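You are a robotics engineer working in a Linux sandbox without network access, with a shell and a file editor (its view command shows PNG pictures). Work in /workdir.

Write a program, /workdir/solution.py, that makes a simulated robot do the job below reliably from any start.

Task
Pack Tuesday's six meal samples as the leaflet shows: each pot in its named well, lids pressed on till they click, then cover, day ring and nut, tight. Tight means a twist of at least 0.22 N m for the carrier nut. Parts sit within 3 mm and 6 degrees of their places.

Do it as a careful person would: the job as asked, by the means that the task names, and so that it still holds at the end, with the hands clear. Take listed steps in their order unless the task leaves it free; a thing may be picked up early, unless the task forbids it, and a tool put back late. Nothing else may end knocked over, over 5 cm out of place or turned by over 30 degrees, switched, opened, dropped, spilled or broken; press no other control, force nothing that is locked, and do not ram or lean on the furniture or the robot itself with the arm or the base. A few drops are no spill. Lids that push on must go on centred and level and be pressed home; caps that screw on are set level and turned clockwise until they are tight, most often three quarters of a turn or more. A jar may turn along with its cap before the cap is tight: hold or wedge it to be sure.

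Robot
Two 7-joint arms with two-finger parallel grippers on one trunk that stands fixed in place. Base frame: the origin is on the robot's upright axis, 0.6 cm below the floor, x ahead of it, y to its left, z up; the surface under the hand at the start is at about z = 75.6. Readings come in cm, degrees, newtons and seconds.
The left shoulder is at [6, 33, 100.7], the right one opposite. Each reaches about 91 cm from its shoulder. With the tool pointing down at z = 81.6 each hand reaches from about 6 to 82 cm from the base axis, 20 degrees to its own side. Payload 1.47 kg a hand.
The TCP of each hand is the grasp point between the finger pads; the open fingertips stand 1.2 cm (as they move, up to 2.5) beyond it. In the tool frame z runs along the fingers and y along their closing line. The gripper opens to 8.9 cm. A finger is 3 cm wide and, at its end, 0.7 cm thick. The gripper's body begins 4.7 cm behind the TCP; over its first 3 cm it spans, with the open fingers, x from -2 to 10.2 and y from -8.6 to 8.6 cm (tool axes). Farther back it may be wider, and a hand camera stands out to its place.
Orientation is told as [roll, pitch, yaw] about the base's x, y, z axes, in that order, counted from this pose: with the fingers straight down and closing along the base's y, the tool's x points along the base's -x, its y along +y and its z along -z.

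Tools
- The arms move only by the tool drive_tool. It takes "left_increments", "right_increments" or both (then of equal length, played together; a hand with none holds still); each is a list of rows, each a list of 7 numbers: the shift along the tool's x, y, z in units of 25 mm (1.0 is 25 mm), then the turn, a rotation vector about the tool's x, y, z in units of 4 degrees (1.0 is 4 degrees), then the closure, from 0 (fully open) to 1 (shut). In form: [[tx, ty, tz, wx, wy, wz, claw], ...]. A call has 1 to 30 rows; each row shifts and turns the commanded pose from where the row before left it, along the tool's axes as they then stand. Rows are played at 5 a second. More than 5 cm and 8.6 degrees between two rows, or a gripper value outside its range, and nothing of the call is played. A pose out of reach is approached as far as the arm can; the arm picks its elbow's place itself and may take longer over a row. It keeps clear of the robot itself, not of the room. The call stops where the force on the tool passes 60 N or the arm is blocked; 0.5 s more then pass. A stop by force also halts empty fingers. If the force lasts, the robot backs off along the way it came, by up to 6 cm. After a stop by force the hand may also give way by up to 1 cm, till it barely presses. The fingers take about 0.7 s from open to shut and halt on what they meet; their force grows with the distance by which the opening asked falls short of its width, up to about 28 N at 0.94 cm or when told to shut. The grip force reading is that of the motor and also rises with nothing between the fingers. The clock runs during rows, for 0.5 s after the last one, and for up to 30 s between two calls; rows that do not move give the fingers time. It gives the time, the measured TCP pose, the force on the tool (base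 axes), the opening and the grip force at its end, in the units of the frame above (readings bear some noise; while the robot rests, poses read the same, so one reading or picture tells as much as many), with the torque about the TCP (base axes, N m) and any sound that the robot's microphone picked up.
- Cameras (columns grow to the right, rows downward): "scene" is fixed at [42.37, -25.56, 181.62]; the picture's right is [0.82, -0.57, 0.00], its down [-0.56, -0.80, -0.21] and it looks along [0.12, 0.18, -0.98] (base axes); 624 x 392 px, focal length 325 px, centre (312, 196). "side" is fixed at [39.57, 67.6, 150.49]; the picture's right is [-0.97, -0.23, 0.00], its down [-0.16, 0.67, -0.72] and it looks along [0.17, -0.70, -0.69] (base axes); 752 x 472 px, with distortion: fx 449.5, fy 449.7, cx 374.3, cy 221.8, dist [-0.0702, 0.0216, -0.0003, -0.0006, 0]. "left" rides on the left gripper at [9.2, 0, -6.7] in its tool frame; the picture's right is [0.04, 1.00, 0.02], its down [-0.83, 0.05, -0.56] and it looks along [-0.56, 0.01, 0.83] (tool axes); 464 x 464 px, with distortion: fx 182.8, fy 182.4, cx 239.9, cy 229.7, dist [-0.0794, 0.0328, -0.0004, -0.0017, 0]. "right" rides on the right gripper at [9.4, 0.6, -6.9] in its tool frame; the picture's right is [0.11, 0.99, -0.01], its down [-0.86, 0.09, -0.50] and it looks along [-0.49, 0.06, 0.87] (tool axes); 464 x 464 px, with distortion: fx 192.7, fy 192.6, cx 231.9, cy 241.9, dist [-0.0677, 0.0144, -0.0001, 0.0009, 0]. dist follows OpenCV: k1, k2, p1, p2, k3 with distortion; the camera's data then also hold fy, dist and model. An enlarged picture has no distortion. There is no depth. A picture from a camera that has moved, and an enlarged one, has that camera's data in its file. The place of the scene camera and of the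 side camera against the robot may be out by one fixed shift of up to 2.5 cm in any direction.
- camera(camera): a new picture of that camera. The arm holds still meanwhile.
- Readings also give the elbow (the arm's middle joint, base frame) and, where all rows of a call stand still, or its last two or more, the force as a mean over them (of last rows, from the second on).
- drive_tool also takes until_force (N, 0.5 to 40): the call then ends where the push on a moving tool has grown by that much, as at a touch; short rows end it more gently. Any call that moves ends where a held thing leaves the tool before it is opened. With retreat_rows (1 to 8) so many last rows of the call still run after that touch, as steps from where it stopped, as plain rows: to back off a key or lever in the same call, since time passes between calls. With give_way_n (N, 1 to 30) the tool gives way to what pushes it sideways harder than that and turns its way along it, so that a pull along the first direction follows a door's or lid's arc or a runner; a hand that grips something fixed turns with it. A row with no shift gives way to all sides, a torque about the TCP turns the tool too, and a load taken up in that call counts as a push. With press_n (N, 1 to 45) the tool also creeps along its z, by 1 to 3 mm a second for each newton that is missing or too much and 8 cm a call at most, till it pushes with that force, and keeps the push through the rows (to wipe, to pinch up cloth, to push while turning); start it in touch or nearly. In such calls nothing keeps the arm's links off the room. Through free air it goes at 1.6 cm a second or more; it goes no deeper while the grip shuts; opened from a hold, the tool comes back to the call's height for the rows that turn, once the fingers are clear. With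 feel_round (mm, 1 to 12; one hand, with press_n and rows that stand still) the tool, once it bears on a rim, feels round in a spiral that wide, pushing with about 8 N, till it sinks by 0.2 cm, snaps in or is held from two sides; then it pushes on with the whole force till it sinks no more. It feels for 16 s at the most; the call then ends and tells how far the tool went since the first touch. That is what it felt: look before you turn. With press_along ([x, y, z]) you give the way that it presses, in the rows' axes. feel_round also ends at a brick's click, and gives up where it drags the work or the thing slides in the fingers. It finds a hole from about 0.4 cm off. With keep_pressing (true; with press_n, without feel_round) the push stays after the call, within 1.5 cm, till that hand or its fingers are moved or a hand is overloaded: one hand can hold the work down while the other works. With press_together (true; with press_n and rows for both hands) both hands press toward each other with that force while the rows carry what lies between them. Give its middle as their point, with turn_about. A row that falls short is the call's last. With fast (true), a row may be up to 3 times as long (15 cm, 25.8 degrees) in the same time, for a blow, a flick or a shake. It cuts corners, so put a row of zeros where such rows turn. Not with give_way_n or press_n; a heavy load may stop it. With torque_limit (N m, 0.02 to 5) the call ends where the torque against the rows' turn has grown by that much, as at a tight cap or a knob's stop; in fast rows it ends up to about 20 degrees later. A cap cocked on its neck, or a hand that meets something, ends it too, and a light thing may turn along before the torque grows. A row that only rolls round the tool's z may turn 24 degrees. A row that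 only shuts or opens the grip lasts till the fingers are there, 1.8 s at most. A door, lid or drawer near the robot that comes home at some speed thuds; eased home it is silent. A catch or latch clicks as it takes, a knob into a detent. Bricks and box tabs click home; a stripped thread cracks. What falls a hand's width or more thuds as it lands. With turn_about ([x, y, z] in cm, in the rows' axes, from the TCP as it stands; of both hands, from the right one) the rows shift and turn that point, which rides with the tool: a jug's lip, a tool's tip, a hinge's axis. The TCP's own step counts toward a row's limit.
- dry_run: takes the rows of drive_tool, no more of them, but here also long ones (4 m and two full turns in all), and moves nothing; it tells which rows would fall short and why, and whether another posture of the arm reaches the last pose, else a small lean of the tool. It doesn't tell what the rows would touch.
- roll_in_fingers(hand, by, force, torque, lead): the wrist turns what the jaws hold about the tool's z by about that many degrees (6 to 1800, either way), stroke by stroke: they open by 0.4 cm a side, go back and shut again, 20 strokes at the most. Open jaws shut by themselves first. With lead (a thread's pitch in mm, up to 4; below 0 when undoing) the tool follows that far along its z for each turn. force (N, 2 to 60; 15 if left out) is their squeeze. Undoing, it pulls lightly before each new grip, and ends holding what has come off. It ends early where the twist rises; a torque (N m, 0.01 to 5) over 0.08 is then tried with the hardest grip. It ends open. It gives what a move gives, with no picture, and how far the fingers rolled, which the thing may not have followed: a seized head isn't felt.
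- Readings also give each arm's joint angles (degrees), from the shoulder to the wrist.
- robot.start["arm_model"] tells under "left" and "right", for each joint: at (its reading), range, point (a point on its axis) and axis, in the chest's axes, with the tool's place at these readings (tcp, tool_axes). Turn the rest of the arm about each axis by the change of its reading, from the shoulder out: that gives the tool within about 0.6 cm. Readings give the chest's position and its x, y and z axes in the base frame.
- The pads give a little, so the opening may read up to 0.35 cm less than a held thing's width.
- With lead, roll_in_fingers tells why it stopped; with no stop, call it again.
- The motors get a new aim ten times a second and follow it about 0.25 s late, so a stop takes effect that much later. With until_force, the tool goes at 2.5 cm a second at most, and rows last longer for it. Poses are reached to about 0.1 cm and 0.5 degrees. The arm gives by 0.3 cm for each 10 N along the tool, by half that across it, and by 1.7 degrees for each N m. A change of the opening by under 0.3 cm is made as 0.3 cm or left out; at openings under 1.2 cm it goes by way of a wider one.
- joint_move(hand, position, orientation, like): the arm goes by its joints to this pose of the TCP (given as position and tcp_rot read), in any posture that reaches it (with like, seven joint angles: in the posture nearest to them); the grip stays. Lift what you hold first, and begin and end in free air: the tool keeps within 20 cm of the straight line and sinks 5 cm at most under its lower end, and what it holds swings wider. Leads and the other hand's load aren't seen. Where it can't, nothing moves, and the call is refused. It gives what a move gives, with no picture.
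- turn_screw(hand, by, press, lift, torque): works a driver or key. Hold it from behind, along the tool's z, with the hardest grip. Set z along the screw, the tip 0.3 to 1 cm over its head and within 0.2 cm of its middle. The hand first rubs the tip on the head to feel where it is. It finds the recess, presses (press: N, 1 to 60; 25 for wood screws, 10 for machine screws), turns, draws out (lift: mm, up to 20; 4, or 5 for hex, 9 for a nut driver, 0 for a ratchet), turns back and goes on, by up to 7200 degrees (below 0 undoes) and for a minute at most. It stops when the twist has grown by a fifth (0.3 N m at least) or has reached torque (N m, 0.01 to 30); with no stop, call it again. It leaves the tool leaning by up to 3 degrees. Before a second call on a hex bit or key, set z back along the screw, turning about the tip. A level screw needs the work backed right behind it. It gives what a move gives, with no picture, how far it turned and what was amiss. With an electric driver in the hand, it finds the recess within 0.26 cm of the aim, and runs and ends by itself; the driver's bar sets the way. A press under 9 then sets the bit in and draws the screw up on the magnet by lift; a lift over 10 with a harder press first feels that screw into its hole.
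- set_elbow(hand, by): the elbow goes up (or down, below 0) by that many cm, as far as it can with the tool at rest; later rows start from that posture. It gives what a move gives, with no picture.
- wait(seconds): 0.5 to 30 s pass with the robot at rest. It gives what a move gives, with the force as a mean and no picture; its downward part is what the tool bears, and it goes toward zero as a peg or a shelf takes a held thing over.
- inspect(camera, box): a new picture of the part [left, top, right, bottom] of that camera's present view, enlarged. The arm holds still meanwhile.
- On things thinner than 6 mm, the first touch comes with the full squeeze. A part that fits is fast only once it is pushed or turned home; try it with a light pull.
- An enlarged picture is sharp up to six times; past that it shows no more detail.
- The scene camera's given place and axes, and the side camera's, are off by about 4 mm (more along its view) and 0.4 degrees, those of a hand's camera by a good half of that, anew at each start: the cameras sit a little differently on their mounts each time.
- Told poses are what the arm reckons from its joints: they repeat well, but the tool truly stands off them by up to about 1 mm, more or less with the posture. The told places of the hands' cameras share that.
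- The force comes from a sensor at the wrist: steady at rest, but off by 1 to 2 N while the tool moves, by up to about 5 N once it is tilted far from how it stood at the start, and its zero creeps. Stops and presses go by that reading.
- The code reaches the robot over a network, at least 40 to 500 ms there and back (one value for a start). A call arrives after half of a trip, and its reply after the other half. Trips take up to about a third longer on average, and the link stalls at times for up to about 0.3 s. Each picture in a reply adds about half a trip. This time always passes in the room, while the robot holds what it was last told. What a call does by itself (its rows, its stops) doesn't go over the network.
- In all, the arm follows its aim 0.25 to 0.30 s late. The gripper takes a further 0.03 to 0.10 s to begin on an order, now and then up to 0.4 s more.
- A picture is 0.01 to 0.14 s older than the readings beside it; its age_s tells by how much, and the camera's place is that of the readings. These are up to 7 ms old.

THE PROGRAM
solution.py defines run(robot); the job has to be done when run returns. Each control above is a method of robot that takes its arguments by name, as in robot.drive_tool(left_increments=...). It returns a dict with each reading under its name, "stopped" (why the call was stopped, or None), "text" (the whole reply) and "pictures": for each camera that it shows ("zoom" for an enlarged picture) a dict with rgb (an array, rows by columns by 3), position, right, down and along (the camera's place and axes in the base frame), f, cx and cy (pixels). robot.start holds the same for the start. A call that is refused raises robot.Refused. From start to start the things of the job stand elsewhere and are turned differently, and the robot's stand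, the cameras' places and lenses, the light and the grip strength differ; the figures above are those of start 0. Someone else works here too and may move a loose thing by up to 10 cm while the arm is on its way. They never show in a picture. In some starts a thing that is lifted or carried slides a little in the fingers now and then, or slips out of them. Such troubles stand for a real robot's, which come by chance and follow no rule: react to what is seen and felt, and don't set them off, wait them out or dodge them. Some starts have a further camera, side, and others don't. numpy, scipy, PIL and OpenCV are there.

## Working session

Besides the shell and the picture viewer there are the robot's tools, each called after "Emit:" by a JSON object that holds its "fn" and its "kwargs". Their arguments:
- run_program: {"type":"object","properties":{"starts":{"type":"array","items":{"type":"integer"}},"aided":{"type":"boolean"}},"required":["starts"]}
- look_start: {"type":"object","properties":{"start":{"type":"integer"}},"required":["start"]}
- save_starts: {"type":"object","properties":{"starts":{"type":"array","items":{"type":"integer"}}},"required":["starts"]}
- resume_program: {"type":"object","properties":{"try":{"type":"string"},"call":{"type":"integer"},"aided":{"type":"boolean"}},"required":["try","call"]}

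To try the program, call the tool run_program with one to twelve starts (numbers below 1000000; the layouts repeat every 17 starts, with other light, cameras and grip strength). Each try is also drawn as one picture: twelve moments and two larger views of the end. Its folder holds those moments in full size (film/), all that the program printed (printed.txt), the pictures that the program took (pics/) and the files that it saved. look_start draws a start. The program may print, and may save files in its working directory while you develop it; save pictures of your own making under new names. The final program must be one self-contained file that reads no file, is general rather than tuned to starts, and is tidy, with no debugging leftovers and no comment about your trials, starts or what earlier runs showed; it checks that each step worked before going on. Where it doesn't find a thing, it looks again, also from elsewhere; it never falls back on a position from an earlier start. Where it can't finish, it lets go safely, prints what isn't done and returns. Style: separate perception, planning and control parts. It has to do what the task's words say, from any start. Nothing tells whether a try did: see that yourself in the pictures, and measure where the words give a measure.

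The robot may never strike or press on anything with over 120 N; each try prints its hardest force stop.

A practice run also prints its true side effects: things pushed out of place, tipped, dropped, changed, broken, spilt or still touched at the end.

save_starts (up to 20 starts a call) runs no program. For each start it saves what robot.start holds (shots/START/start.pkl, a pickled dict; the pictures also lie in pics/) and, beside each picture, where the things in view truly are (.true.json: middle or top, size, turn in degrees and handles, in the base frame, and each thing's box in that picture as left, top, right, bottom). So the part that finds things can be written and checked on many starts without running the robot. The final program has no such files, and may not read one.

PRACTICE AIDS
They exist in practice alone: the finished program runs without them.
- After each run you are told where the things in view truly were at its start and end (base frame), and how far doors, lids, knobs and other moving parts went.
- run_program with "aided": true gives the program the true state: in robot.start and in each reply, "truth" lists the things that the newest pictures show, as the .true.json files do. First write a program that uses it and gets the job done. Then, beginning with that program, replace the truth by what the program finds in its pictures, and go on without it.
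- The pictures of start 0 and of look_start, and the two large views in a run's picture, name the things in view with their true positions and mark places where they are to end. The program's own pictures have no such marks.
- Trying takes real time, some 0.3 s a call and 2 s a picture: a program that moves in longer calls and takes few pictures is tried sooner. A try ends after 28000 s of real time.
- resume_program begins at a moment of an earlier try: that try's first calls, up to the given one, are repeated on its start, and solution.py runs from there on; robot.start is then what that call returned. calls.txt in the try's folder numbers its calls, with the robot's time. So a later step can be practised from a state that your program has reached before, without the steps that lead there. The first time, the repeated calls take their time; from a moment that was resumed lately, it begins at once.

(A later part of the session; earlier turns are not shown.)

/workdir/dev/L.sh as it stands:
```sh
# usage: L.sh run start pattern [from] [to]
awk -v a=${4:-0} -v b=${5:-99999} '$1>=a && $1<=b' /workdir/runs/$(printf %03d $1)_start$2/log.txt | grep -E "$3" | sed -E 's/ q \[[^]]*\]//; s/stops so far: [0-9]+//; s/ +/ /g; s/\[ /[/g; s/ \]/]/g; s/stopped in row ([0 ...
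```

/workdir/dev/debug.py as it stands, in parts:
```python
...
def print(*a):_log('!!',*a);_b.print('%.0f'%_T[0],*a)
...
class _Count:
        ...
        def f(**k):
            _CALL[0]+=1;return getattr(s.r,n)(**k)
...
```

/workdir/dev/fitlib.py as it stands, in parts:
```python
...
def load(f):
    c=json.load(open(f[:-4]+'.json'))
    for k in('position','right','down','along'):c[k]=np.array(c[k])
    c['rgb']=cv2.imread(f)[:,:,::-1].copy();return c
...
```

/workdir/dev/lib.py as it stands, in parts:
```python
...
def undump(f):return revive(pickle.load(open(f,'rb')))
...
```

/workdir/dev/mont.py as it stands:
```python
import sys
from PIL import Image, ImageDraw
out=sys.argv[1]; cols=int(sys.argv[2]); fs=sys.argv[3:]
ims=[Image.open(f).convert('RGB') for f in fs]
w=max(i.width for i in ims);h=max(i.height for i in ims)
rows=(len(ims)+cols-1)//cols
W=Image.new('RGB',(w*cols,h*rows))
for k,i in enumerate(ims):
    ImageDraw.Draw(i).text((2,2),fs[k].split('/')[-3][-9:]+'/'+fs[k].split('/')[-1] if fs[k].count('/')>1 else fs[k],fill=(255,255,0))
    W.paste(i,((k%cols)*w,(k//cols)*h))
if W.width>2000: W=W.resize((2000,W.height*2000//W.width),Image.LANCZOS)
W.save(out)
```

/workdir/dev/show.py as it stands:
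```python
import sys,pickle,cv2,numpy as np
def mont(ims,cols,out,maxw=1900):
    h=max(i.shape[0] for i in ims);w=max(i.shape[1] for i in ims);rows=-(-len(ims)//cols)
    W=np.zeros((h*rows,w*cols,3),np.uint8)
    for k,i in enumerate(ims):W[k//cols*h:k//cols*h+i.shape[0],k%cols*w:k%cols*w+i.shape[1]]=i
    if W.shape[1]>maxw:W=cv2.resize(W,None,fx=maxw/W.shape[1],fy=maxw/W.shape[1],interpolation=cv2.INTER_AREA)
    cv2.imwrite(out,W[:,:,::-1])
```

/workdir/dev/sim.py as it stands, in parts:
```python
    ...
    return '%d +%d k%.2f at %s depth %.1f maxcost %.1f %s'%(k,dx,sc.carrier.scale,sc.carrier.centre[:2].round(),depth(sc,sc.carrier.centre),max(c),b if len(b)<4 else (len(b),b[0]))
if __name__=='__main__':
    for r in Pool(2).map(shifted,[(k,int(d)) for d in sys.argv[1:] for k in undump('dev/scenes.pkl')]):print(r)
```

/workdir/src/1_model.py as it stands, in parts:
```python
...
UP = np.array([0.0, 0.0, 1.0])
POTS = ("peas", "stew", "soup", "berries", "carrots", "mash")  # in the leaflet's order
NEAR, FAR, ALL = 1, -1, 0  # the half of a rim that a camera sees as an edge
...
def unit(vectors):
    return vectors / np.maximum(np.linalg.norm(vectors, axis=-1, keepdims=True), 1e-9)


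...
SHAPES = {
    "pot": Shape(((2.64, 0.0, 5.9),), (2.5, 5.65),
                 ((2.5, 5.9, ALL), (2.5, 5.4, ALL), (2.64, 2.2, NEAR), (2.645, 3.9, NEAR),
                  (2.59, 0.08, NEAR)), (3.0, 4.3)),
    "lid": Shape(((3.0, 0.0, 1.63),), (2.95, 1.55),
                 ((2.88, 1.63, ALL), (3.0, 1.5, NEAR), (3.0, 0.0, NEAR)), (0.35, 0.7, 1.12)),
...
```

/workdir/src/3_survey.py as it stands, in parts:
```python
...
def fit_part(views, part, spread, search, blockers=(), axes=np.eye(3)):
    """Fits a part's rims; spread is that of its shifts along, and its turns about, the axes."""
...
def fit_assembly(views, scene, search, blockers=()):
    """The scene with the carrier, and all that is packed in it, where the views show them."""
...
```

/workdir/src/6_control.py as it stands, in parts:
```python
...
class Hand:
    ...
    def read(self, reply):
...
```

```bash
cd /workdir && grep -E 'ASM|feel_round|STEP|CAL' runs/022_start1/log.txt | sed -E 's/ q \[[^]]*\]//; s/ +/ /g; s/track_carrier<//' | cut -c1-200 | head -90
```

```text
 2 0 STEP peas
 18 39 CAL [57.48 19.36 75.45] 46.8 0.929 [ 0.16 0.29 0.03 -0.03 0.07 0.1 ] sup 0.88
 29 64 CAL [57.41 19.52 75.43] 46.7 0.918 [-0.04 -0.23 0.06 -0.1 0.32 0.15] sup 0.87
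 31 67 ASM find_assembly<survey [ 0.05 0.05 -0.07 0.05] sup 0.85 485 [57.47 19.57 75.43] 46.7
 56 120 ASM insert [-0. -0.21 0.21 0.16] sup 0.84 248 [57.46 19.35 75.43] 46.9
 61 127 ASM check_seat [-0.03 -0.01 0.23 -0.01] sup 0.83 238 [57.44 19.34 75.43] 46.9
 61 127 STEP stew
 69 143 ASM insert [-0.03 -0.06 0.17 -0.03] sup 0.78 296 [57.41 19.28 75.43] 46.8
 74 150 ASM check_seat [0.01 0.04 0.15 0.05] sup 0.80 251 [57.42 19.32 75.43] 46.9
 74 150 STEP soup
 82 165 ASM insert [ 0.08 0.02 0.18 -0.16] sup 0.78 346 [57.5 19.34 75.43] 46.7
 87 172 ASM check_seat [-0.03 0.02 0.15 0. ] sup 0.75 358 [57.47 19.36 75.43] 46.7
 87 172 STEP berries
 95 186 ASM insert [ 0.02 -0.07 0.21 0.01] sup 0.83 289 [57.48 19.29 75.43] 46.7
100 192 ASM check_seat [ 0.01 -0.02 0.22 -0.02] sup 0.77 311 [57.49 19.27 75.43] 46.7
100 192 STEP carrots
108 205 ASM insert [ 0.02 0.08 0.2 -0.03] sup 0.80 230 [57.51 19.34 75.43] 46.7
113 212 ASM check_seat [ 0.01 -0.02 0.23 0.11] sup 0.70 271 [57.52 19.32 75.43] 46.8
113 212 STEP mash
121 225 ASM insert [-0.03 -0.05 0.27 0.07] sup 0.66 311 [57.49 19.27 75.43] 46.9
126 233 ASM check_seat [-0.01 0.09 0.28 0.15] sup 0.68 281 [57.49 19.36 75.43] 47.0
126 233 STEP lid on the peas
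134 253 ASM insert [-0.06 -0.03 0.21 -0.31] sup 0.66 567 [57.42 19.33 75.43] 46.7
140 260 ASM check_seat [ 0.01 0.02 0.17 -0. ] sup 0.67 525 [57.44 19.35 75.43] 46.7
143 263 ASM press_lid [-0.05 0.02 0.19 0.02] sup 0.62 511 [57.39 19.37 75.43] 46.7
148 270 STEP lid on the stew
156 292 ASM insert [0.07 0.03 0.18 0.3 ] sup 0.61 392 [57.46 19.4 75.43] 47.0
161 298 ASM check_seat [-0.01 0.07 0.11 -0.05] sup 0.60 334 [57.45 19.47 75.43] 47.0
164 302 ASM press_lid [ 0.07 -0.11 0.24 -0.23] sup 0.65 492 [57.52 19.36 75.43] 46.7
169 310 STEP lid on the soup
177 323 ASM insert [-0.02 0.03 0.25 0.34] sup 0.57 401 [57.51 19.39 75.43] 47.1
182 329 ASM check_seat [-0.04 0.04 0.21 0.08] sup 0.59 395 [57.46 19.43 75.43] 47.2
185 332 ASM press_lid [ 0.06 -0.02 0.22 -0.22] sup 0.60 405 [57.52 19.41 75.43] 46.9
190 339 STEP lid on the berries
198 359 ASM insert [ 0.03 -0.12 0.24 -0.17] sup 0.65 437 [57.54 19.29 75.43] 46.8
203 366 ASM check_seat [-0.04 0. 0.21 0.22] sup 0.67 364 [57.5 19.29 75.43] 47.0
206 368 ASM press_lid [ 0.02 -0.01 0.21 -0.16] sup 0.64 389 [57.52 19.28 75.43] 46.8
210 374 STEP lid on the carrots
219 396 ASM insert [ 0. 0.17 -0.07 -0.3 ] sup 0.75 378 [57.52 19.45 75.43] 46.5
224 402 ASM check_seat [ 0.06 -0.09 -0.07 -0.64] sup 0.67 277 [57.58 19.36 75.43] 45.9
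227 405 ASM press_lid [-0.03 0.13 -0.03 0.54] sup 0.77 296 [57.55 19.49 75.43] 46.4
232 412 STEP lid on the mash
241 437 ASM insert [-0.15 -0.26 0.28 1.02] sup 0.70 388 [57.39 19.24 75.43] 47.5
247 444 ASM check_seat [0.03 0.06 0.31 0.19] sup 0.71 339 [57.42 19.3 75.43] 47.7
250 446 ASM press_lid [ 0.02 -0.08 0.33 -0.64] sup 0.70 310 [57.44 19.22 75.43] 47.0
254 452 STEP cover
262 466 ASM insert [ 0.03 -0.02 0.35 -0.83] sup 0.70 187 [57.47 19.19 75.43] 46.2
267 475 ASM check_seat [-0.06 0.09 0.3 1.15] sup 0.70 240 [57.42 19.29 75.43] 47.3
267 475 STEP day ring
275 489 ASM insert [ 0.05 -0.07 0.25 -0.95] sup 0.67 331 [57.47 19.21 75.43] 46.4
280 497 ASM check_seat [-0.04 0.02 0.27 0.28] sup 0.62 287 [57.43 19.24 75.43] 46.7
280 497 STEP nut
288 511 ASM insert [-0.13 -0.11 0.28 0.35] sup 0.67 270 [57.3 19.13 75.43] 47.0
291 519 l feel_round<insert [57.29 19.26 88.42] F [-0.1 0.9 0.3] Tz 0.01 w 3.04 the left tool went since the first touch: [0.03, 0.32, -0.8] stopped in row 3 (left hand): it sank and bears again, or i
294 521 ASM check_seat [-0.07 0.07 0.29 0.26] sup 0.67 272 [57.23 19.2 75.43] 47.3
302 529 ASM insert [-0.02 0.15 0.35 -0.25] sup 0.68 253 [57.21 19.35 75.43] 47.0
307 535 ASM check_seat [-0.06 -0.01 0.32 0.72] sup 0.67 303 [57.15 19.34 75.43] 47.8
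315 542 ASM insert [-0.1 0.01 0.32 -1.15] sup 0.69 260 [57.05 19.35 75.43] 46.6
318 548 l feel_round<insert [56.88 19.41 88.08] F [1.1 0.9 0.5] Tz 0.04 w 3.04 the left tool went since the first touch: [-0.13, 0.09, -0.64] stopped in row 3 (left hand): it sank and bears again, or 
321 550 ASM check_seat [-0.13 -0.09 0.37 0.53] sup 0.65 297 [56.92 19.26 75.43] 47.1
329 558 ASM insert [ 0.02 -0.11 0.34 -0.61] sup 0.71 270 [56.94 19.15 75.43] 46.5
332 578 l feel_round<insert [56.52 18.85 88.01] F [ 1.7 -6.1 6.1] Tz 0.0 w 3.0 the left tool went since the first touch: [-0.39, -0.36, -0.04]
336 582 ASM check_seat [-0.41 -0.28 0.37 0.69] sup 0.60 318 [56.52 18.86 75.43] 47.2
338 584 ASM sight_nut [ 0.03 0.02 0.21 -0.03] sup 0.75 313 [56.55 18.88 75.43] 47.2
340 589 ASM sight_nut [ 0.05 -0.01 0.27 -0.16] sup 0.77 316 [56.6 18.86 75.43] 47.0
346 598 ASM sight_nut [-0. -0.01 0.26 -0.05] sup 0.74 299 [56.6 18.85 75.43] 47.0
423 800 ASM sight_nut [-0.01 0.06 0.29 0.23] sup 0.75 310 [56.59 18.91 75.43] 47.2
```

```bash
cd /workdir && python dev/mont.py out/m1.jpg 2 runs/022_start15/344_asm.jpg runs/022_start1/177_asm.jpg; grep -h feel_round runs/022_start{10,35,36}/log.txt | sed -E 's/ q \[[^]]*\]//; s/ +/ /g' | cut -c1-260; grep -h CAL runs/022_*/log.txt | sed -E 's/ +/ /g'
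```

```text
199 431 l feel_round<insert [56.07 15.56 83.15] F [-0.1 0.5 1.9] Tz -0.03 w 5.33 the left tool went since the first touch: [0.62, 0.02, -0.42] stopped in row 3 (left hand): it sank and bears again, or is held from two sides; the commanded pose is now th
241 458 r feel_round<insert [52.59 14.22 83.04] F [4. 3.7 6.7] Tz -0.02 w 5.51 the right tool went since the first touch: [-0.21, -0.36, 0.04]
182 400 l feel_round<insert [52.21 16.79 83.75] F [ 0. -0.3 0.3] Tz 0.0 w 5.55 the left tool went since the first touch: [-0.12, 0.04, -0.86] stopped in row 3 (left hand): it sank and bears again, or is held from two sides; the commanded pose is now th
337 710 l feel_round<insert [46.52 12.89 89.43] F [1.1 0.1 0.8] Tz 0.0 w 3.03 the left tool went since the first touch: [-0.09, 0.12, -0.75] stopped in row 3 (left hand): it sank and bears again, or is held from two sides; the commanded pose is now th
 18 39 CAL [57.48 19.36 75.45] 46.8 0.929 [ 0.16 0.29 0.03 -0.03 0.07 0.1 ] sup 0.88
 29 64 CAL [57.41 19.52 75.43] 46.7 0.918 [-0.04 -0.23 0.06 -0.1 0.32 0.15] sup 0.87
 18 44 CAL [54.59 9.29 75.72] 21.8 0.880 [-0.21 0.4 0.26 0.15 0.4 -0.51] sup 0.91
 29 72 CAL [54.66 9.24 75.75] 21.5 0.883 [ 0.14 -0.16 -0.31 0.03 -0.22 0.03] sup 0.89
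 18 40 CAL [54.79 1.7 77.19] 33.3 0.975 [-0.21 0.09 -0.36 -0.06 -0.17 -0.14] sup 0.92
 29 66 CAL [54.77 1.84 77.17] 33.1 0.970 [ 0.05 -0.06 0.16 0.16 -0.14 -0.18] sup 0.89
 18 39 CAL [66.08 10.2 75.91] 13.7 0.883 [ 0.09 -0.09 0.1 -0.58 -0.38 0.34] sup 0.89
 29 64 CAL [66.07 10.07 75.91] 14.3 0.879 [ 0.16 0.02 -0.01 0. -0.01 -0.5 ] sup 0.91
 18 42 CAL [54.88 1.85 77.18] 33.3 0.976 [ 0.04 -0.18 0.34 0.1 -0.21 -0.15] sup 0.90
 29 68 CAL [54.81 1.85 77.18] 33.3 0.973 [-0.21 -0.06 -0.02 0.3 0.04 -0.22] sup 0.85
 18 42 CAL [66.04 10.07 76.04] 13.8 0.880 [ 0.11 0.02 0.04 -0.08 -0.07 0.12] sup 0.93
 29 68 CAL [65.96 10.03 76.05] 14.2 0.883 [ 0.1 0.2 0.03 -0.13 0.33 -0.05] sup 0.90
 18 37 CAL [47.32 10.41 76.6 ] 22.9 0.987 [ 0.04 0.2 -0.18 0.15 0.02 0.42] sup 0.90
 29 61 CAL [47.33 10.27 76.6 ] 23.2 0.987 [-0.06 -0.05 -0.29 0.06 -0.15 -0.07] sup 0.90
 18 42 CAL [62.25 -3.08 76.9 ] 21.6 1.001 [-0.09 0.09 0.05 -0.04 -0.01 -0.28] sup 0.90
 29 69 CAL [62.31 -3.12 76.89] 21.7 1.001 [-0.01 0.14 -0.15 0.12 0.15 0.08] sup 0.93
 18 40 CAL [57.42 19.42 75.45] 47.0 0.926 [-0. 0.05 -0.06 0.02 -0.08 0.21] sup 0.92
 29 66 CAL [57.31 19.35 75.44] 46.9 0.921 [-0.02 -0.06 -0.2 0.03 -0.2 0.4 ] sup 0.88
 18 41 CAL [46.62 13.04 76.72] 35.9 0.930 [ 0.22 0.01 0.03 -0.22 -0.04 -0.23] sup 0.93
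 29 68 CAL [46.75 13.03 76.73] 36.0 0.937 [-0.04 0.12 0.28 0.03 0.36 -0.53] sup 0.91
```

View /workdir/out/m1.jpg

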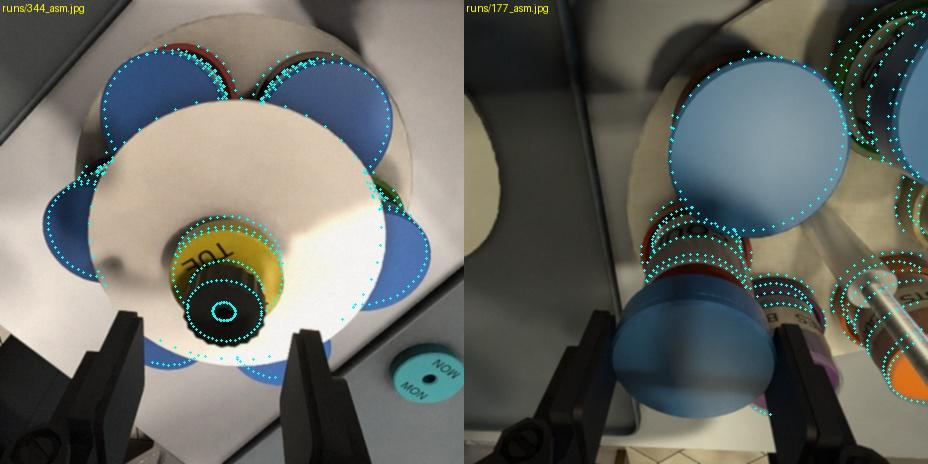

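```bash
cd /workdir && cat dev/lib.py; ls dev; ls shots/1 shots/1/pics; python - <<'E'
import json
for s in (1,35,15,32,14,31,10,33,34,36):
    d=json.load(open(f'/workdir/shots/{s}/pics/'+[f for f in __import__('os').listdir(f'/workdir/shots/{s}/pics') if f.endswith('scene.true.json')][0]))
    th=d if isinstance(d,list) else d.get('things')
    print(s,[(t['name'],t.get('centre'),t.get('size')) for t in th if 'carrier' in t['name'] or t['name'].startswith('cover')][:3])
E
W=190 bash dev/L.sh 22 1 'FIT|lower|feel_round' 280 340
```

```text
import glob,pickle,json,os,sys,time
for _f in sorted(glob.glob('/workdir/src/[0-9]_*.py')): exec(compile(open(_f).read(),_f,'exec'),globals())
from show import mont
np.set_printoptions(suppress=True,precision=2,linewidth=200)
def overlay(v,samples,blockers=(),im=None,z=1,col=(0,255,255)):
    if im is None: im=cv2.resize(v.picture['rgb'],None,fx=z,fy=z,interpolation=cv2.INTER_CUBIC)
    for u in v.project(samples[visible_rims(v,samples,blockers),:3]): cv2.circle(im,(int(u[0]*z),int(u[1]*z)),1,col,-1)
    return im
def load9(s):
    d=pickle.load(open(f'/workdir/runs/009_start{s}/data.pkl','rb'));T=d['start']['truth'];ct=[t for t in T if t['name']=='sample carrier'][0]
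    c=Carrier(**d['cal']['left'][0]);c.centre[2]=ct['foot_top_z'][0]+1.22*c.scale;V={};R=[]
    for side in('left','right'):
        mk=lambda tag,e:[View(x['pic'],e,hand_solids(Pose(x['p'],x['R']),x['w'])) for x in d['D'] if x['tag']==tag and x['side']==side]
        c,f=fit_carrier(mk('carrier',np.zeros(6)),c,[1,1,.01,3,.04],.8,mount_spread=[.25]*6);R.append((c,f))
        for tag in('carrier','tray','shelf'):V[tag,side]=mk(tag,f.values[5:])
    return c,V,T,R
S9=[17,18,19,20,21,22,24,26,27,28,29,30]
def revive(o):
    if isinstance(o,(list,tuple)):return type(o)(map(revive,o))
    if isinstance(o,dict):
        d={k:revive(v) for k,v in o.items() if k!='_cls'}
        if '_cls' not in o:return d
        x=object.__new__(globals()[o['_cls']]);x.__dict__.update(d)
        if o['_cls']=='View':x.blurred={}
        return x
    return o
def undump(f):return revive(pickle.load(open(f,'rb')))
def loadpic(f):
    d=json.load(open(f.replace('.png','.json')));d={k:(np.array(v) if isinstance(v,list) else v) for k,v in d.items()}
    d['rgb']=cv2.imread(f)[:,:,::-1].copy();return d
E
L.sh
_e.py
_res.py
arm2.py
base.py
build.sh
d1.py
d2.py
d3.py
d4.py
d5.py
d6.py
d7.py
d8.py
debug.py
e1.py
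e2.py
e3.py
e4.py
e5.py
ed.py
f1.py
f2.py
fitlib.py
g1.py
lib.py
mont.py
nut.py
o1.py
p1.py
pp.sh
resume.py
scenes.pkl
show.py
sim.py
stats.py
t1.py
t10.py
t2.py
t3.py
t4.py
t5.py
t6.py
t7.py
t8.py
t9.py
truthlist.py
v1.py
x1.py
x2.py
shots/1:
pics
start.pkl

shots/1/pics:
000_left.json
000_left.png
000_left.true.json
000_right.json
000_right.png
000_right.true.json
000_scene.json
000_scene.png
000_scene.true.json
000_side.json
000_side.png
000_side.true.json
1 [('sample carrier', [57.4, 19.5, 80.0], [20.6, 20.6, 11.6]), ('carrier cover', [59.6, 43.7, 75.6], [14.0, 14.0, 1.8]), ('carrier nut', [66.9, 0.6, 75.6], [3.1, 3.1, 1.8])]
35 [('sample carrier', [57.4, 19.5, 80.0], [20.6, 20.6, 11.6]), ('carrier cover', [59.6, 43.7, 75.6], [14.0, 14.0, 1.8]), ('carrier nut', [66.9, 0.6, 75.6], [3.1, 3.1, 1.8])]
15 [('sample carrier', [66.0, 10.1, 80.4], [19.7, 19.7, 11.1]), ('carrier cover', [70.3, 32.6, 76.2], [13.4, 13.4, 1.7]), ('carrier nut', [74.8, -10.0, 76.2], [3.0, 3.0, 1.7])]
32 [('sample carrier', [66.0, 10.1, 80.4], [19.7, 19.7, 11.1]), ('carrier cover', [70.3, 32.6, 76.2], [13.4, 13.4, 1.7]), ('carrier nut', [74.8, -10.0, 76.2], [3.0, 3.0, 1.7])]
14 [('sample carrier', [54.8, 1.8, 82.0], [21.8, 21.8, 12.3]), ('carrier cover', [63.2, 28.1, 77.3], [14.8, 14.8, 1.9]), ('carrier nut', [73.2, -20.8, 77.3], [3.3, 3.3, 1.9])]
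31 [('sample carrier', [54.8, 1.8, 82.0], [21.8, 21.8, 12.3]), ('carrier cover', [63.2, 28.1, 77.3], [14.8, 14.8, 1.9]), ('carrier nut', [73.2, -20.8, 77.3], [3.3, 3.3, 1.9])]
10 [('sample carrier', [54.6, 9.2, 80.2], [19.8, 19.8, 11.1]), ('carrier cover', [63.9, 32.5, 75.9], [13.4, 13.4, 1.7]), ('carrier nut', [65.6, -14.6, 75.9], [3.0, 3.0, 1.7])]
33 [('sample carrier', [47.3, 10.3, 81.6], [22.1, 22.1, 12.4]), ('carrier cover', [56.6, -21.4, 76.8], [15.0, 15.0, 1.9]), ('carrier nut', [61.1, 41.0, 76.8], [3.3, 3.3, 1.9])]
34 [('sample carrier', [62.3, -3.1, 81.9], [22.4, 22.4, 12.6]), ('carrier cover', [74.6, 16.6, 77.0], [15.2, 15.2, 1.9]), ('carrier nut', [77.0, -22.6, 77.0], [3.4, 3.4, 1.9])]
36 [('sample carrier', [46.7, 13.0, 81.5], [20.9, 20.9, 11.8]), ('carrier cover', [59.7, 35.2, 77.0], [14.2, 14.2, 1.8]), ('carrier nut', [61.0, -6.2, 77.0], [3.2, 3.2, 1.8])]
280 497 FIT check_seat Tuesday ring [0.09 0.07 0.15 0. -0. 0.] sup 0.77 125 [57.52 19.31 83.31]
280 497 FIT check_seat Tuesday ring [0.08 0.05 0.19 -0.19 -0.28 0.] sup 0.79 127 [57.52 19.29 83.34]
282 502 FIT pick nut [0.05 -0.18 0.01 0. 0. 0.] sup 0.92 117 [66.89 0.49 74.82]
288 511 FIT check_grasp nut [-0.03 -0.06 -0.09 0.07 0.54 -0.03] sup 0.93 110 [57.45 19.22 87.96]
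289 513 l feel<lower [57.2 19.01 89.67] F [0. 0.6 -0.5] Tz 0.0 w 3.04
290 514 l feel<lower [57.16 18.98 89.24] F [-0.4 0.6 -0.1] Tz -0.02 w 3.04 TOUCH 5
291 519 l feel_round<insert [57.29 19.26 88.42] F [-0.1 0.9 0.3] Tz 0.01 w 3.04 the left tool went since the first touch: [0.03, 0.32, -0.8] stopped in row 3 (left hand): it sank and bears a
294 521 FIT check_seat nut [-0.13 -0.06 -0.05 0. -0. -0.] sup 0.21 117 [57.1 19.14 84.89]
294 521 FIT check_seat nut [0.16 0.18 0.26 -0.46 0.83 -0.] sup 0.90 118 [57.37 19.37 85.2]
296 523 FIT pick nut [0.02 -0. 0.07 -0.43 -0.78 0.01] sup 0.88 117 [57.41 19.36 85.26]
302 529 FIT check_grasp nut [-0.05 -0.08 0.05 -0.48 -0.15 -0.] sup 0.95 109 [57.3 19.19 87.78]
303 530 l feel<lower [57.17 19.35 89.35] F [-0.4 0.6 -0.1] Tz 0.02 w 3.04
304 532 l feel<lower [57.17 19.49 88.1] F [0.1 1. 0.1] Tz 0.04 w 3.04 TOUCH 8
307 535 FIT check_seat nut [0.02 -0.02 0.05 0. -0. -0.] sup 0.26 116 [57.17 19.32 84.98]
307 535 FIT check_seat nut [0.1 0.12 0.28 -0.98 0.7 0.] sup 0.90 117 [57.24 19.44 85.22]
309 536 FIT pick nut [-0.05 -0.06 0.11 0.26 -0.96 0.01] sup 0.86 116 [57.2 19.38 85.33]
315 542 FIT check_grasp nut [-0.13 -0.05 0.09 -0.19 0.75 0.] sup 0.94 110 [57.23 19.4 87.88]
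316 544 l feel<lower [56.88 19.3 89.25] F [-0.3 0.5 -0.3] Tz 0.03 w 3.04
317 545 l feel<lower [57.01 19.33 88.71] F [-0.5 0.8 0.1] Tz 0.03 w 3.04 TOUCH 5
318 548 l feel_round<insert [56.88 19.41 88.08] F [1.1 0.9 0.5] Tz 0.04 w 3.04 the left tool went since the first touch: [-0.13, 0.09, -0.64] stopped in row 3 (left hand): it sank and bears 
321 550 FIT check_seat nut [-0.01 -0.01 -0.01 0. -0. -0.] sup 0.29 116 [56.91 19.25 84.93]
321 550 FIT check_seat nut [0.06 0.11 0.32 -0.74 0.67 0.] sup 0.87 117 [56.97 19.36 85.25]
323 551 FIT pick nut [-0.01 0.04 0. 0.14 -0.48 0.] sup 0.88 116 [56.97 19.4 85.26]
329 558 FIT check_grasp nut [-0.02 -0.06 -0.01 -0.01 -0.05 0.] sup 0.95 108 [56.94 19.22 87.88]
330 559 l feel<lower [56.88 19.16 89.28] F [0.1 0.4 -0.4] Tz 0.03 w 3.0
331 561 l feel<lower [56.92 19.21 88.66] F [-0.5 0.7 -0.2] Tz 0.02 w 3.0 TOUCH 6
332 578 l feel_round<insert [56.52 18.85 88.01] F [1.7 -6.1 6.1] Tz 0.0 w 3.0 the left tool went since the first touch: [-0.39, -0.36, -0.04]
336 582 FIT check_seat nut [0.11 0.21 0.16 -0. 0. -0.] sup 0.83 117 [56.63 19.07 85.1]
336 582 FIT check_seat nut [0.04 0.11 0.32 -0.78 0.53 -0.] sup 0.87 117 [56.56 18.96 85.25]
338 584 FIT sight_nut nut [-0. 0.16 0.14 -0. 0. 0.] sup 0.84 116 [56.55 19.04 85.08]
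340 589 FIT sight_nut nut [-0.04 -0.02 0.09 -0. -0. 0.] sup 0.80 116 [56.56 19. 85.17]
```

```bash
cd /workdir && cat > dev/t11.py <<'E'
exec(open('/workdir/dev/lib.py').read())
import re
D=[]
for d in sorted(glob.glob('/workdir/runs/022_*')):
    side={};last=None;step=None;st={}
    for l in open(d+'/log.txt'):
        p=l.split()
        if p[2] in('l','r'):last=p[2]
        if p[2]=='STEP':step=p[3]
        if p[2]=='ASM' and ('insert' in l or 'check_seat' in l or 'sight_nut' in l):side[int(p[0])]=last;st[int(p[0])]=('sight' if 'sight_nut' in l else 'pot' if step in POTS else step)
    for c in side:D.append((d[-7:],side[c],st[c],undump(d+'/%03d_asm.pkl'%c)))
def ev(tag):
    R=[]
    for d,s,st,(views,scene,search,bl) in D:
        sc,f=fit_assembly(views,scene,search,bl)
        s='l' if abs(views[0].picture['f'])<0 else s
        R.append((d,s,st,sc.carrier.centre+UP*f.values[2],f.support,unit((views[0].eye-sc.carrier.centre)*[1,1,0])))
    o=tag
    for st in('pot','lid','cover','day','nut','sight'):
        E=[];S=[]
        for d,s,t,p,sup,u in R:
            ref=[r[3] for r in R if r[:3]==(d,s,'pot')]
            if t==st:
                S.append(sup)
                if ref and np.linalg.norm((p-np.mean(ref,0))[:2])<.4 and not(d=='_start1' and st in('nut','sight')):E.append(p-np.mean(ref,0))
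        E=np.array(E);o+='\n  %-6s sup %.2f min %.2f  xy rms %.3f max %.2f  z %.2f+-%.2f'%(st,np.mean(S),min(S),np.sqrt((E[:,:2]**2).sum(1).mean()),np.linalg.norm(E[:,:2],axis=1).max(),E[:,2].mean(),E[:,2].std())
    print(o,flush=True)
if __name__=='__main__':
    ev('base')
    L=SHAPES['lid']
    for rims in [((2.88,1.63,NEAR),(3.0,1.5,ALL),(3.0,0,NEAR)),((2.96,1.58,ALL),(3.0,0,NEAR)),((3.0,1.5,FAR),(2.95,1.58,NEAR),(3.0,0,NEAR)),((3.0,1.5,FAR),(3.0,0,NEAR))]:
        SHAPES['lid']=replace(L,rims=rims);ev(str(rims))
E
time python dev/t11.py
```

```text
base
  pot    sup 0.80 min 0.66  xy rms 0.042 max 0.12  z 0.00+-0.03
  lid    sup 0.72 min 0.57  xy rms 0.080 max 0.18  z 0.02+-0.06
  cover  sup 0.81 min 0.70  xy rms 0.130 max 0.17  z 0.08+-0.06
  day    sup 0.70 min 0.62  xy rms 0.104 max 0.18  z 0.05+-0.06
  nut    sup 0.74 min 0.60  xy rms 0.137 max 0.25  z 0.04+-0.05
  sight  sup 0.73 min 0.54  xy rms 0.132 max 0.26  z 0.12+-0.17
((2.88, 1.63, 1), (3.0, 1.5, 0), (3.0, 0, 1))
  pot    sup 0.80 min 0.66  xy rms 0.042 max 0.12  z 0.00+-0.03
  lid    sup 0.73 min 0.54  xy rms 0.079 max 0.18  z 0.01+-0.06
  cover  sup 0.81 min 0.66  xy rms 0.112 max 0.15  z 0.01+-0.07
  day    sup 0.73 min 0.60  xy rms 0.095 max 0.14  z 0.02+-0.05
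  nut    sup 0.73 min 0.59  xy rms 0.131 max 0.25  z 0.03+-0.04
  sight  sup 0.74 min 0.65  xy rms 0.144 max 0.25  z 0.07+-0.16
((2.96, 1.58, 0), (3.0, 0, 1))
  pot    sup 0.80 min 0.66  xy rms 0.042 max 0.12  z 0.00+-0.03
  lid    sup 0.73 min 0.56  xy rms 0.077 max 0.20  z 0.02+-0.05
  cover  sup 0.84 min 0.70  xy rms 0.121 max 0.18  z 0.02+-0.06
  day    sup 0.73 min 0.63  xy rms 0.098 max 0.19  z -0.00+-0.05
  nut    sup 0.75 min 0.61  xy rms 0.124 max 0.25  z 0.00+-0.04
  sight  sup 0.78 min 0.69  xy rms 0.131 max 0.24  z 0.06+-0.17
((3.0, 1.5, -1), (2.95, 1.58, 1), (3.0, 0, 1))
  pot    sup 0.80 min 0.66  xy rms 0.042 max 0.12  z 0.00+-0.03
  lid    sup 0.73 min 0.55  xy rms 0.074 max 0.19  z 0.02+-0.05
  cover  sup 0.83 min 0.70  xy rms 0.109 max 0.16  z 0.03+-0.06
  day    sup 0.73 min 0.62  xy rms 0.099 max 0.20  z 0.01+-0.06
  nut    sup 0.73 min 0.62  xy rms 0.114 max 0.25  z 0.01+-0.04
  sight  sup 0.77 min 0.69  xy rms 0.134 max 0.25  z 0.06+-0.16
((3.0, 1.5, -1), (3.0, 0, 1))
  pot    sup 0.80 min 0.66  xy rms 0.042 max 0.12  z 0.00+-0.03
  lid    sup 0.74 min 0.55  xy rms 0.068 max 0.17  z 0.02+-0.05
  cover  sup 0.83 min 0.70  xy rms 0.109 max 0.15  z 0.02+-0.07
  day    sup 0.74 min 0.64  xy rms 0.088 max 0.14  z 0.00+-0.06
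  nut    sup 0.75 min 0.60  xy rms 0.118 max 0.19  z 0.02+-0.05
  sight  sup 0.77 min 0.70  xy rms 0.139 max 0.26  z 0.06+-0.16
real	1m6.486s
user	1m3.950s
sys	0m1.158s
```

```bash
cd /workdir && cat > dev/t12.py <<'E'
__name__='x'
exec(open('/workdir/dev/t11.py').read())
SHAPES['lid']=replace(SHAPES['lid'],rims=((2.96,1.58,ALL),(3.0,0,NEAR)))
from collections import defaultdict
G=defaultdict(list)
for d,s,st,(views,scene,search,bl) in D:
    sc,f=fit_assembly(views,scene,search,bl);G[d,s,st].append(np.r_[sc.carrier.centre[:2],f.values[2],np.linalg.norm(views[0].eye-sc.carrier.centre)])
for d in sorted({k[0] for k in G}):
    print(d,' | '.join('%s %s %s'%(k[1],k[2],' '.join('%.2f'%x for x in np.mean(v,0)[:3])) for k,v in G.items() if k[0]==d and k[2] in('pot','nut','sight')))
E
python dev/t12.py; W=150 bash dev/L.sh 22 15 'FIT|ASM|lower' 335 356
```

```text
_start1 l pot 57.47 19.32 0.21 | l nut 57.09 19.25 0.24 | l sight 56.56 18.90 0.15 | r sight 56.61 18.89 0.22
start10 r pot 54.65 9.25 0.04 | l pot 54.63 9.27 -0.04 | r nut 54.53 9.23 0.10 | r sight 54.62 9.21 0.08 | l sight 54.62 9.19 0.09
start14 r pot 54.76 1.85 -0.04 | l pot 54.79 1.70 0.09 | r nut 54.79 1.72 -0.06 | l sight 54.73 1.63 0.09 | r sight 54.72 1.64 0.07
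start15 l pot 66.05 10.21 0.06 | r pot 66.05 10.07 -0.05 | r nut 65.99 10.04 0.02 | l sight 66.10 10.05 0.43 | r sight 66.09 10.05 0.44
start31 r pot 54.80 1.87 0.03 | l pot 54.88 1.85 0.02 | r nut 54.74 1.81 -0.04 | l sight 54.77 1.81 0.02 | r sight 54.78 1.83 0.02
start32 l pot 66.06 10.09 -0.04 | r pot 65.97 10.09 0.06 | r nut 65.77 10.03 0.07 | l sight 65.97 10.02 -0.05 | r sight 65.97 10.03 -0.01
start33 l pot 47.35 10.41 0.00 | r pot 47.33 10.29 -0.00 | l nut 47.34 10.45 -0.00 | r sight 47.34 10.27 -0.01 | l sight 47.33 10.27 -0.02
start34 l pot 62.30 -3.13 0.01 | r pot 62.24 -3.07 0.01 | r nut 62.17 -3.16 0.02 | r sight 62.16 -3.12 0.05 | l sight 62.15 -3.11 0.05
start35 l pot 57.40 19.41 0.06 | l nut 57.29 19.40 0.03 | l sight 57.31 19.41 0.05 | r sight 57.30 19.42 0.06
start36 l pot 46.63 13.02 -0.06 | r pot 46.67 12.99 0.11 | l nut 46.52 12.93 -0.07 | l sight 46.46 12.92 -0.02 | r sight 46.46 12.95 -0.06
335 636 r feel<lower [65.58 9.95 89.77] F [0.8 -0.6 0.7] Tz 0.05 w 2.92 
336 638 r feel<lower [65.8 10.03 88.28] F [1.1 -2.4 4.3] Tz 0.06 w 2.92 
340 642 ASM track_carrier<check_seat [-0. -0. 0.08 0.09] sup 0.79 330 [65.96 10.05 75.91] 14.4
340 642 FIT check_seat nut [0.19 0.02 -0.01 -0. 0. 0.] sup 0.94 117 [66.16 10.07 84.97]
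340 642 FIT check_seat nut [0.21 0.02 -0.03 0.02 0.27 0.] sup 0.94 117 [66.17 10.07 84.96]
344 656 ASM track_carrier<sight_nut [0.12 0. 0.5 -0.67] sup 0.54 453 [66.09 10.05 75.91] 13.7
344 656 FIT sight_nut nut [0.02 0.01 0.35 0. -0. -0.] sup 0.83 117 [66.11 10.06 85.33]
347 667 ASM track_carrier<sight_nut [0. 0. 0.5 -0.01] sup 0.56 446 [66.09 10.05 75.91] 13.7
347 667 FIT sight_nut nut [0. 0.01 0.02 0. -0. -0.] sup 0.79 117 [66.11 10.07 85.35]
353 675 ASM track_carrier<sight_nut [-0. 0. 0.51 0.] sup 0.56 446 [66.09 10.06 75.91] 13.7
353 675 FIT sight_nut nut [0.01 0.02 0.02 0. -0. -0.] sup 0.79 117 [66.13 10.09 85.37]
```

```bash
cd /workdir && awk '$1>=340 && $1<=356' runs/022_start15/log.txt | grep -E '^ *[0-9]+ +[0-9]+ [lr] ' | sed -E 's/ +/ /g' | cut -c1-140; ls runs/022_start15 | grep -v -E '^[0-9]{3}_'; ls runs/022_start15/pics | tail -8; python - <<'E'
exec(open('/workdir/dev/lib.py').read())
for f in ('022_start15/344','022_start15/340','022_start32/'+sorted(glob.glob('/workdir/runs/022_start32/*_asm.pkl'))[-1][-11:-8]):
    v=undump(f'/workdir/runs/{f}_asm.pkl')[0][0]
    print({k:x for k,x in v.picture.items() if k!='rgb'},v.eye)
E
```

```text
341 647 r travel<rest [ 33.27 -50.14 99.98] F [ 0.8 -0.7 0.8] Tz 0.0 w 0.0 q [ -26 -30 -5 139 -2 70 -124] stops so far: 1
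342 654 l travel<tighten_nut [60.46 16.69 92.68] F [-0.3 0.6 -0.1] Tz -0.03 w 4.32 q [-111 -42 109 93 40 74 7] stops so far: 1
343 656 l travel<tighten_nut [65.98 10.13 91.28] F [-0.4 0.3 -0.4] Tz -0.02 w 4.35 q [-122 -55 114 70 49 82 41] stops so far: 1
345 663 r travel<tighten_nut [ 56.59 -18.99 90.23] F [ 0.5 -1. 1.3] Tz 0.04 w 0.0 q [-10 16 19 109 18 58 4] stops so far: 1
346 667 r travel<tighten_nut [69. -2.35 84.55] F [ 0.4 -1.4 1.1] Tz 0.07 w 0.0 q [ 9 55 13 60 24 65 81] stops so far: 1
348 670 r feel<hold_carrier [68.35 1.25 79.27] F [ 0.3 -1.2 1.2] Tz 0.05 w 0.0 q [12 60 13 59 24 59 82] stops so far: 1
349 672 r feel<hold_carrier [68.47 1.21 78.87] F [ 0.7 -1. 1.9] Tz 0.08 w 0.0 q [12 61 13 59 24 59 81] stops so far: 1 stopped in row 4 (rig
350 673 r settle<push_down [68.43 1.22 78.87] F [ 0.7 -1.3 1.4] Tz 0.09 w 0.0 q [12 61 13 59 24 60 82] stops so far: 1
351 674 r shift<push_down [68.42 1.21 78.87] F [1.4 0.1 6.4] Tz 0.09 w 0.0 q [12 61 13 59 24 59 81] stops so far: 1
352 675 r shift<push_down [68.41 1.21 78.91] F [ 0.2 -0.3 11.1] Tz 0.06 w 0.0 q [12 60 13 60 24 58 81] stops so far: 1
354 679 l travel<tighten_nut [66.08 10.07 91.3 ] F [ 0. 0.4 -0.1] Tz -0.03 w 4.32 q [-120 -63 102 69 60 88 133] stops so far: 1
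355 680 l feel<tighten_nut [66.11 10.07 90.11] F [-0.1 0.3 -0.2] Tz -0.01 w 4.32 q [-119 -63 103 70 61 87 132] stops so far: 1
356 681 l feel<tighten_nut [66.18 10.13 88.31] F [0.1 0.7 0. ] Tz 0.0 w 4.35 q [-119 -65 103 71 61 85 132] stops so far: 1
calls.txt
film
film.png
log.txt
pics
printed.txt
solution.py
389_zoom.json
389_zoom.png
392_zoom.json
392_zoom.png
398_zoom.json
398_zoom.png
470_zoom.json
470_zoom.pngTraceback (most recent call last):
  File "<stdin>", line 1, in <module>
  File "<string>", line 3, in <module>
ModuleNotFoundError: No module named 'show'
```

```bash
cd /workdir && sed -i 's/^from show import mont/sys.path.insert(0,"\/workdir\/dev")\nfrom show import mont/' dev/lib.py && python - <<'E'
exec(open('/workdir/dev/lib.py').read())
import re
for f in ('022_start15/344','022_start15/340','022_start32/'+sorted(glob.glob('/workdir/runs/022_start32/*_asm.pkl'))[-1][-11:-8]):
    v=undump(f'/workdir/runs/{f}_asm.pkl')[0][0]
    print({k:x for k,x in v.picture.items() if k in('f','position','along','cx')},v.eye)
for d in sorted(glob.glob('/workdir/runs/02[02]_*')):
    o=[];q=None
    for l in open(d+'/log.txt'):
        m=re.search(r' q \[([^]]*)\]',l)
        if m:q=[int(x) for x in m[1].split()];s=l.split()[2]
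        if ' ASM ' in l and abs(q[2])>60:o.append((l.split()[0],s,q[2],re.search(r'\[([^]]*)\]',l)[1].split()[2]))
    if o:print(d[-11:],o[:8])
E
grep -E ' l ' runs/022_start15/log.txt | awk '$1>300 && $1<344' | sed -E 's/ +/ /g' | cut -c1-120 | tail -8
```

```text
{'position': array([72.18, 16.05, 98.28]), 'along': array([-0.38, -0.27, -0.88]), 'f': 392.0, 'cx': 200.5} [72.26 16.02 98.15]
{'position': array([55.65,  8.78, 94.9 ]), 'along': array([ 0.78,  0.05, -0.62]), 'f': 386.1, 'cx': 224.7} [55.65  8.94 94.93]
{'position': array([72.21, 16.61, 98.18]), 'along': array([-0.38, -0.28, -0.88]), 'f': 388.9, 'cx': 184.2} [72.25 16.5  98.15]
/020_start1 [('210', 'l', 125, '-0.'), ('220', 'l', 105, '-0.')]
020_start10 [('314', 'r', 135, '0.'), ('319', 'r', 134, '0.01'), ('323', 'r', 126, '0.')]
020_start11 [('321', 'l', 61, '0.'), ('323', 'l', 62, '0.01')]
020_start14 [('264', 'l', 105, '-0.01'), ('270', 'l', 105, '-0.01'), ('273', 'l', 111, '-0.'), ('311', 'l', 129, '-0.01'), ('317', 'l', 129, '-0.'), ('320', 'l', 133, '0.'), ('335', 'l', 123, '-0.'), ('341', 'l', 124, '-0.01')]
020_start15 [('349', 'l', 117, '0.'), ('351', 'l', 139, '0.01')]
/020_start3 [('132', 'l', 129, '0.'), ('137', 'l', 128, '-0.01'), ('140', 'l', 128, '-0.'), ('154', 'l', 123, '0.'), ('159', 'l', 122, '-0.'), ('162', 'l', 123, '0.01'), ('175', 'l', 109, '0.'), ('181', 'l', 109, '-0.01')]
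/020_start7 [('245', 'l', 62, '-0.01'), ('250', 'l', 61, '-0.01'), ('253', 'l', 63, '-0.01'), ('267', 'l', 62, '-0.'), ('272', 'l', 61, '0.01')]
/022_start1 [('241', 'l', 63, '0.28'), ('247', 'l', 62, '0.31'), ('250', 'l', 63, '0.33'), ('262', 'l', 68, '0.35'), ('267', 'l', 66, '0.3'), ('275', 'l', 67, '0.25'), ('280', 'l', 66, '0.27'), ('302', 'l', 65, '0.35')]
022_start10 [('323', 'l', -96, '0.2'), ('328', 'l', -118, '0.18')]
022_start14 [('348', 'r', -97, '0.13'), ('353', 'r', -125, '0.11')]
022_start15 [('344', 'l', 114, '0.5')]
022_start31 [('363', 'r', -95, '0.07'), ('368', 'r', -124, '0.06')]
022_start33 [('302', 'l', -61, '0.07'), ('307', 'l', -102, '0.06')]
022_start35 [('267', 'l', 65, '0.1'), ('273', 'l', 65, '0.06'), ('276', 'l', 66, '0.22'), ('292', 'l', 71, '0.13'), ('297', 'l', 68, '0.11'), ('305', 'l', 71, '0.12'), ('310', 'l', 69, '0.08'), ('318', 'l', 65, '0.06')]
022_start36 [('257', 'l', 78, '0.06'), ('262', 'l', 77, '0.01'), ('265', 'l', 87, '0.09'), ('281', 'l', 63, '-0.07'), ('287', 'l', 63, '-0.02'), ('290', 'l', 64, '0.07'), ('305', 'l', 70, '0.12'), ('310', 'l', 72, '0.04')]
306 585 l travel<insert [66.05 10.11 90.95] F [-0.5 0.1 -1.2] Tz -0.01 w 2.92 q [ -5 44 41 72 -28 73 -96] stops so far: 
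308 586 l feel<lower [65.94 10.21 89.45] F [-0.2 0.3 -0.8] Tz -0.02 w 2.92 q [ -6 44 41 74 -29 71 -95] stops so far: 1
309 592 l feel<lower [66. 10.11 84.71] F [0.5 1.5 0.2] Tz -0.01 w 2.92 q [ -6 48 41 76 -32 67 -94] stops so far: 1 stopp
310 593 l set_fingers<let_go [65.95 10.03 84.65] F [-0.3 0.2 -0.2] Tz -0.01 w 3.84 q [ -6 48 41 76 -32 67 -94] stops so 
311 594 l shift<release [65.95 10.06 87.75] F [-0.2 0. -0.2] Tz -0.02 w 3.84 q [ -6 46 42 75 -30 70 -95] stops so far: 1
313 600 l travel<rest [32.93 49.97 99.95] F [-0.3 0.4 0.1] Tz -0.01 w 3.84 q [ -57 -33 20 140 12 72 -138] stops so far: 
342 654 l travel<tighten_nut [60.46 16.69 92.68] F [-0.3 0.6 -0.1] Tz -0.03 w 4.32 q [-111 -42 109 93 40 74 7] stops so 
343 656 l travel<tighten_nut [65.98 10.13 91.28] F [-0.4 0.3 -0.4] Tz -0.02 w 4.35 q [-122 -55 114 70 49 82 41] stops so
```

```bash
cd /workdir && cat > dev/t13.py <<'E'
exec(open('/workdir/dev/lib.py').read())
D={w:[x for x in map(undump,sorted(glob.glob(f'/workdir/runs/022_*/*_{w}.pkl'))) if x[1].kind=='lid'] for w in('pick','check_grasp','check_seat','check_seat_free')}
L=SHAPES['lid']
for rims in [L.rims,((2.96,1.58,ALL),(3.0,0,NEAR)),((3.0,1.5,FAR),(2.95,1.58,NEAR),(3.0,0,NEAR)),((2.98,1.55,FAR),(2.88,1.63,NEAR),(3.0,1.5,NEAR),(3.0,0,NEAR))]:
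    SHAPES['lid']=replace(L,rims=rims);print(rims)
    for w in D:
        F=[fit_part(*x)[1] for x in D[w]];S=np.array([f.support for f in F]);V=np.array([f.values for f in F])
        print('  %-16s sup %.2f low %s'%(w,S.mean(),np.sort(S)[:3]),V.mean(0),V.std(0))
E
python dev/t13.py
```

```text
((2.88, 1.63, 0), (3.0, 1.5, 1), (3.0, 0.0, 1))
  pick             sup 0.87 low [0.68 0.75 0.76] [ 0.    0.01 -0.01 -0.    0.   -0.  ] [0.07 0.08 0.04 0.   0.   0.  ]
  check_grasp      sup 0.87 low [0.66 0.73 0.77] [-0.02 -0.    0.05  0.05 -0.31 -0.01] [0.05 0.04 0.08 0.35 1.   0.06]
  check_seat       sup 0.85 low [0.71 0.73 0.75] [ 0.04 -0.01  0.03 -0.    0.   -0.  ] [0.06 0.06 0.07 0.   0.   0.  ]
  check_seat_free  sup 0.87 low [0.74 0.75 0.77] [ 0.04 -0.03  0.11  0.26  0.45  0.  ] [0.12 0.11 0.15 2.75 2.78 0.02]
((2.96, 1.58, 0), (3.0, 0, 1))
  pick             sup 0.86 low [0.68 0.74 0.75] [-0.02 -0.    0.01  0.   -0.    0.  ] [0.1  0.09 0.02 0.   0.   0.  ]
  check_grasp      sup 0.88 low [0.72 0.72 0.73] [-0.04 -0.    0.1   0.01 -0.87  0.  ] [0.07 0.04 0.11 0.26 1.41 0.04]
  check_seat       sup 0.88 low [0.75 0.77 0.78] [-0.   -0.03  0.06  0.   -0.   -0.  ] [0.09 0.09 0.07 0.   0.   0.  ]
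  check_seat_free  sup 0.91 low [0.77 0.81 0.82] [ 0.04 -0.02  0.    0.31 -0.39 -0.  ] [0.08 0.07 0.09 0.75 0.79 0.  ]
((3.0, 1.5, -1), (2.95, 1.58, 1), (3.0, 0, 1))
  pick             sup 0.84 low [0.52 0.68 0.68] [-0.01 -0.    0.01  0.   -0.   -0.  ] [0.1  0.09 0.02 0.   0.   0.  ]
  check_grasp      sup 0.88 low [0.72 0.73 0.74] [-0.03 -0.    0.07 -0.01 -1.41  0.  ] [0.08 0.04 0.12 0.27 1.41 0.05]
  check_seat       sup 0.86 low [0.67 0.69 0.7 ] [ 0.01 -0.03  0.06  0.   -0.   -0.  ] [0.09 0.09 0.06 0.   0.   0.  ]
  check_seat_free  sup 0.92 low [0.82 0.85 0.86] [ 0.05 -0.02 -0.03  0.36 -0.59 -0.  ] [0.07 0.06 0.09 1.2  1.37 0.  ]
((2.98, 1.55, -1), (2.88, 1.63, 1), (3.0, 1.5, 1), (3.0, 0, 1))
  pick             sup 0.89 low [0.79 0.79 0.8 ] [-0.    0.01 -0.02 -0.    0.   -0.  ] [0.07 0.08 0.04 0.   0.   0.  ]
  check_grasp      sup 0.86 low [0.71 0.74 0.75] [-0.03 -0.    0.07  0.03 -0.47 -0.01] [0.06 0.04 0.09 0.34 1.16 0.06]
  check_seat       sup 0.89 low [0.79 0.81 0.82] [ 0.04 -0.01 -0.01 -0.    0.    0.  ] [0.06 0.06 0.07 0.   0.   0.  ]
  check_seat_free  sup 0.89 low [0.77 0.79 0.79] [ 0.04 -0.02 -0.    0.06 -0.    0.  ] [0.07 0.06 0.09 0.77 1.68 0.  ]
```

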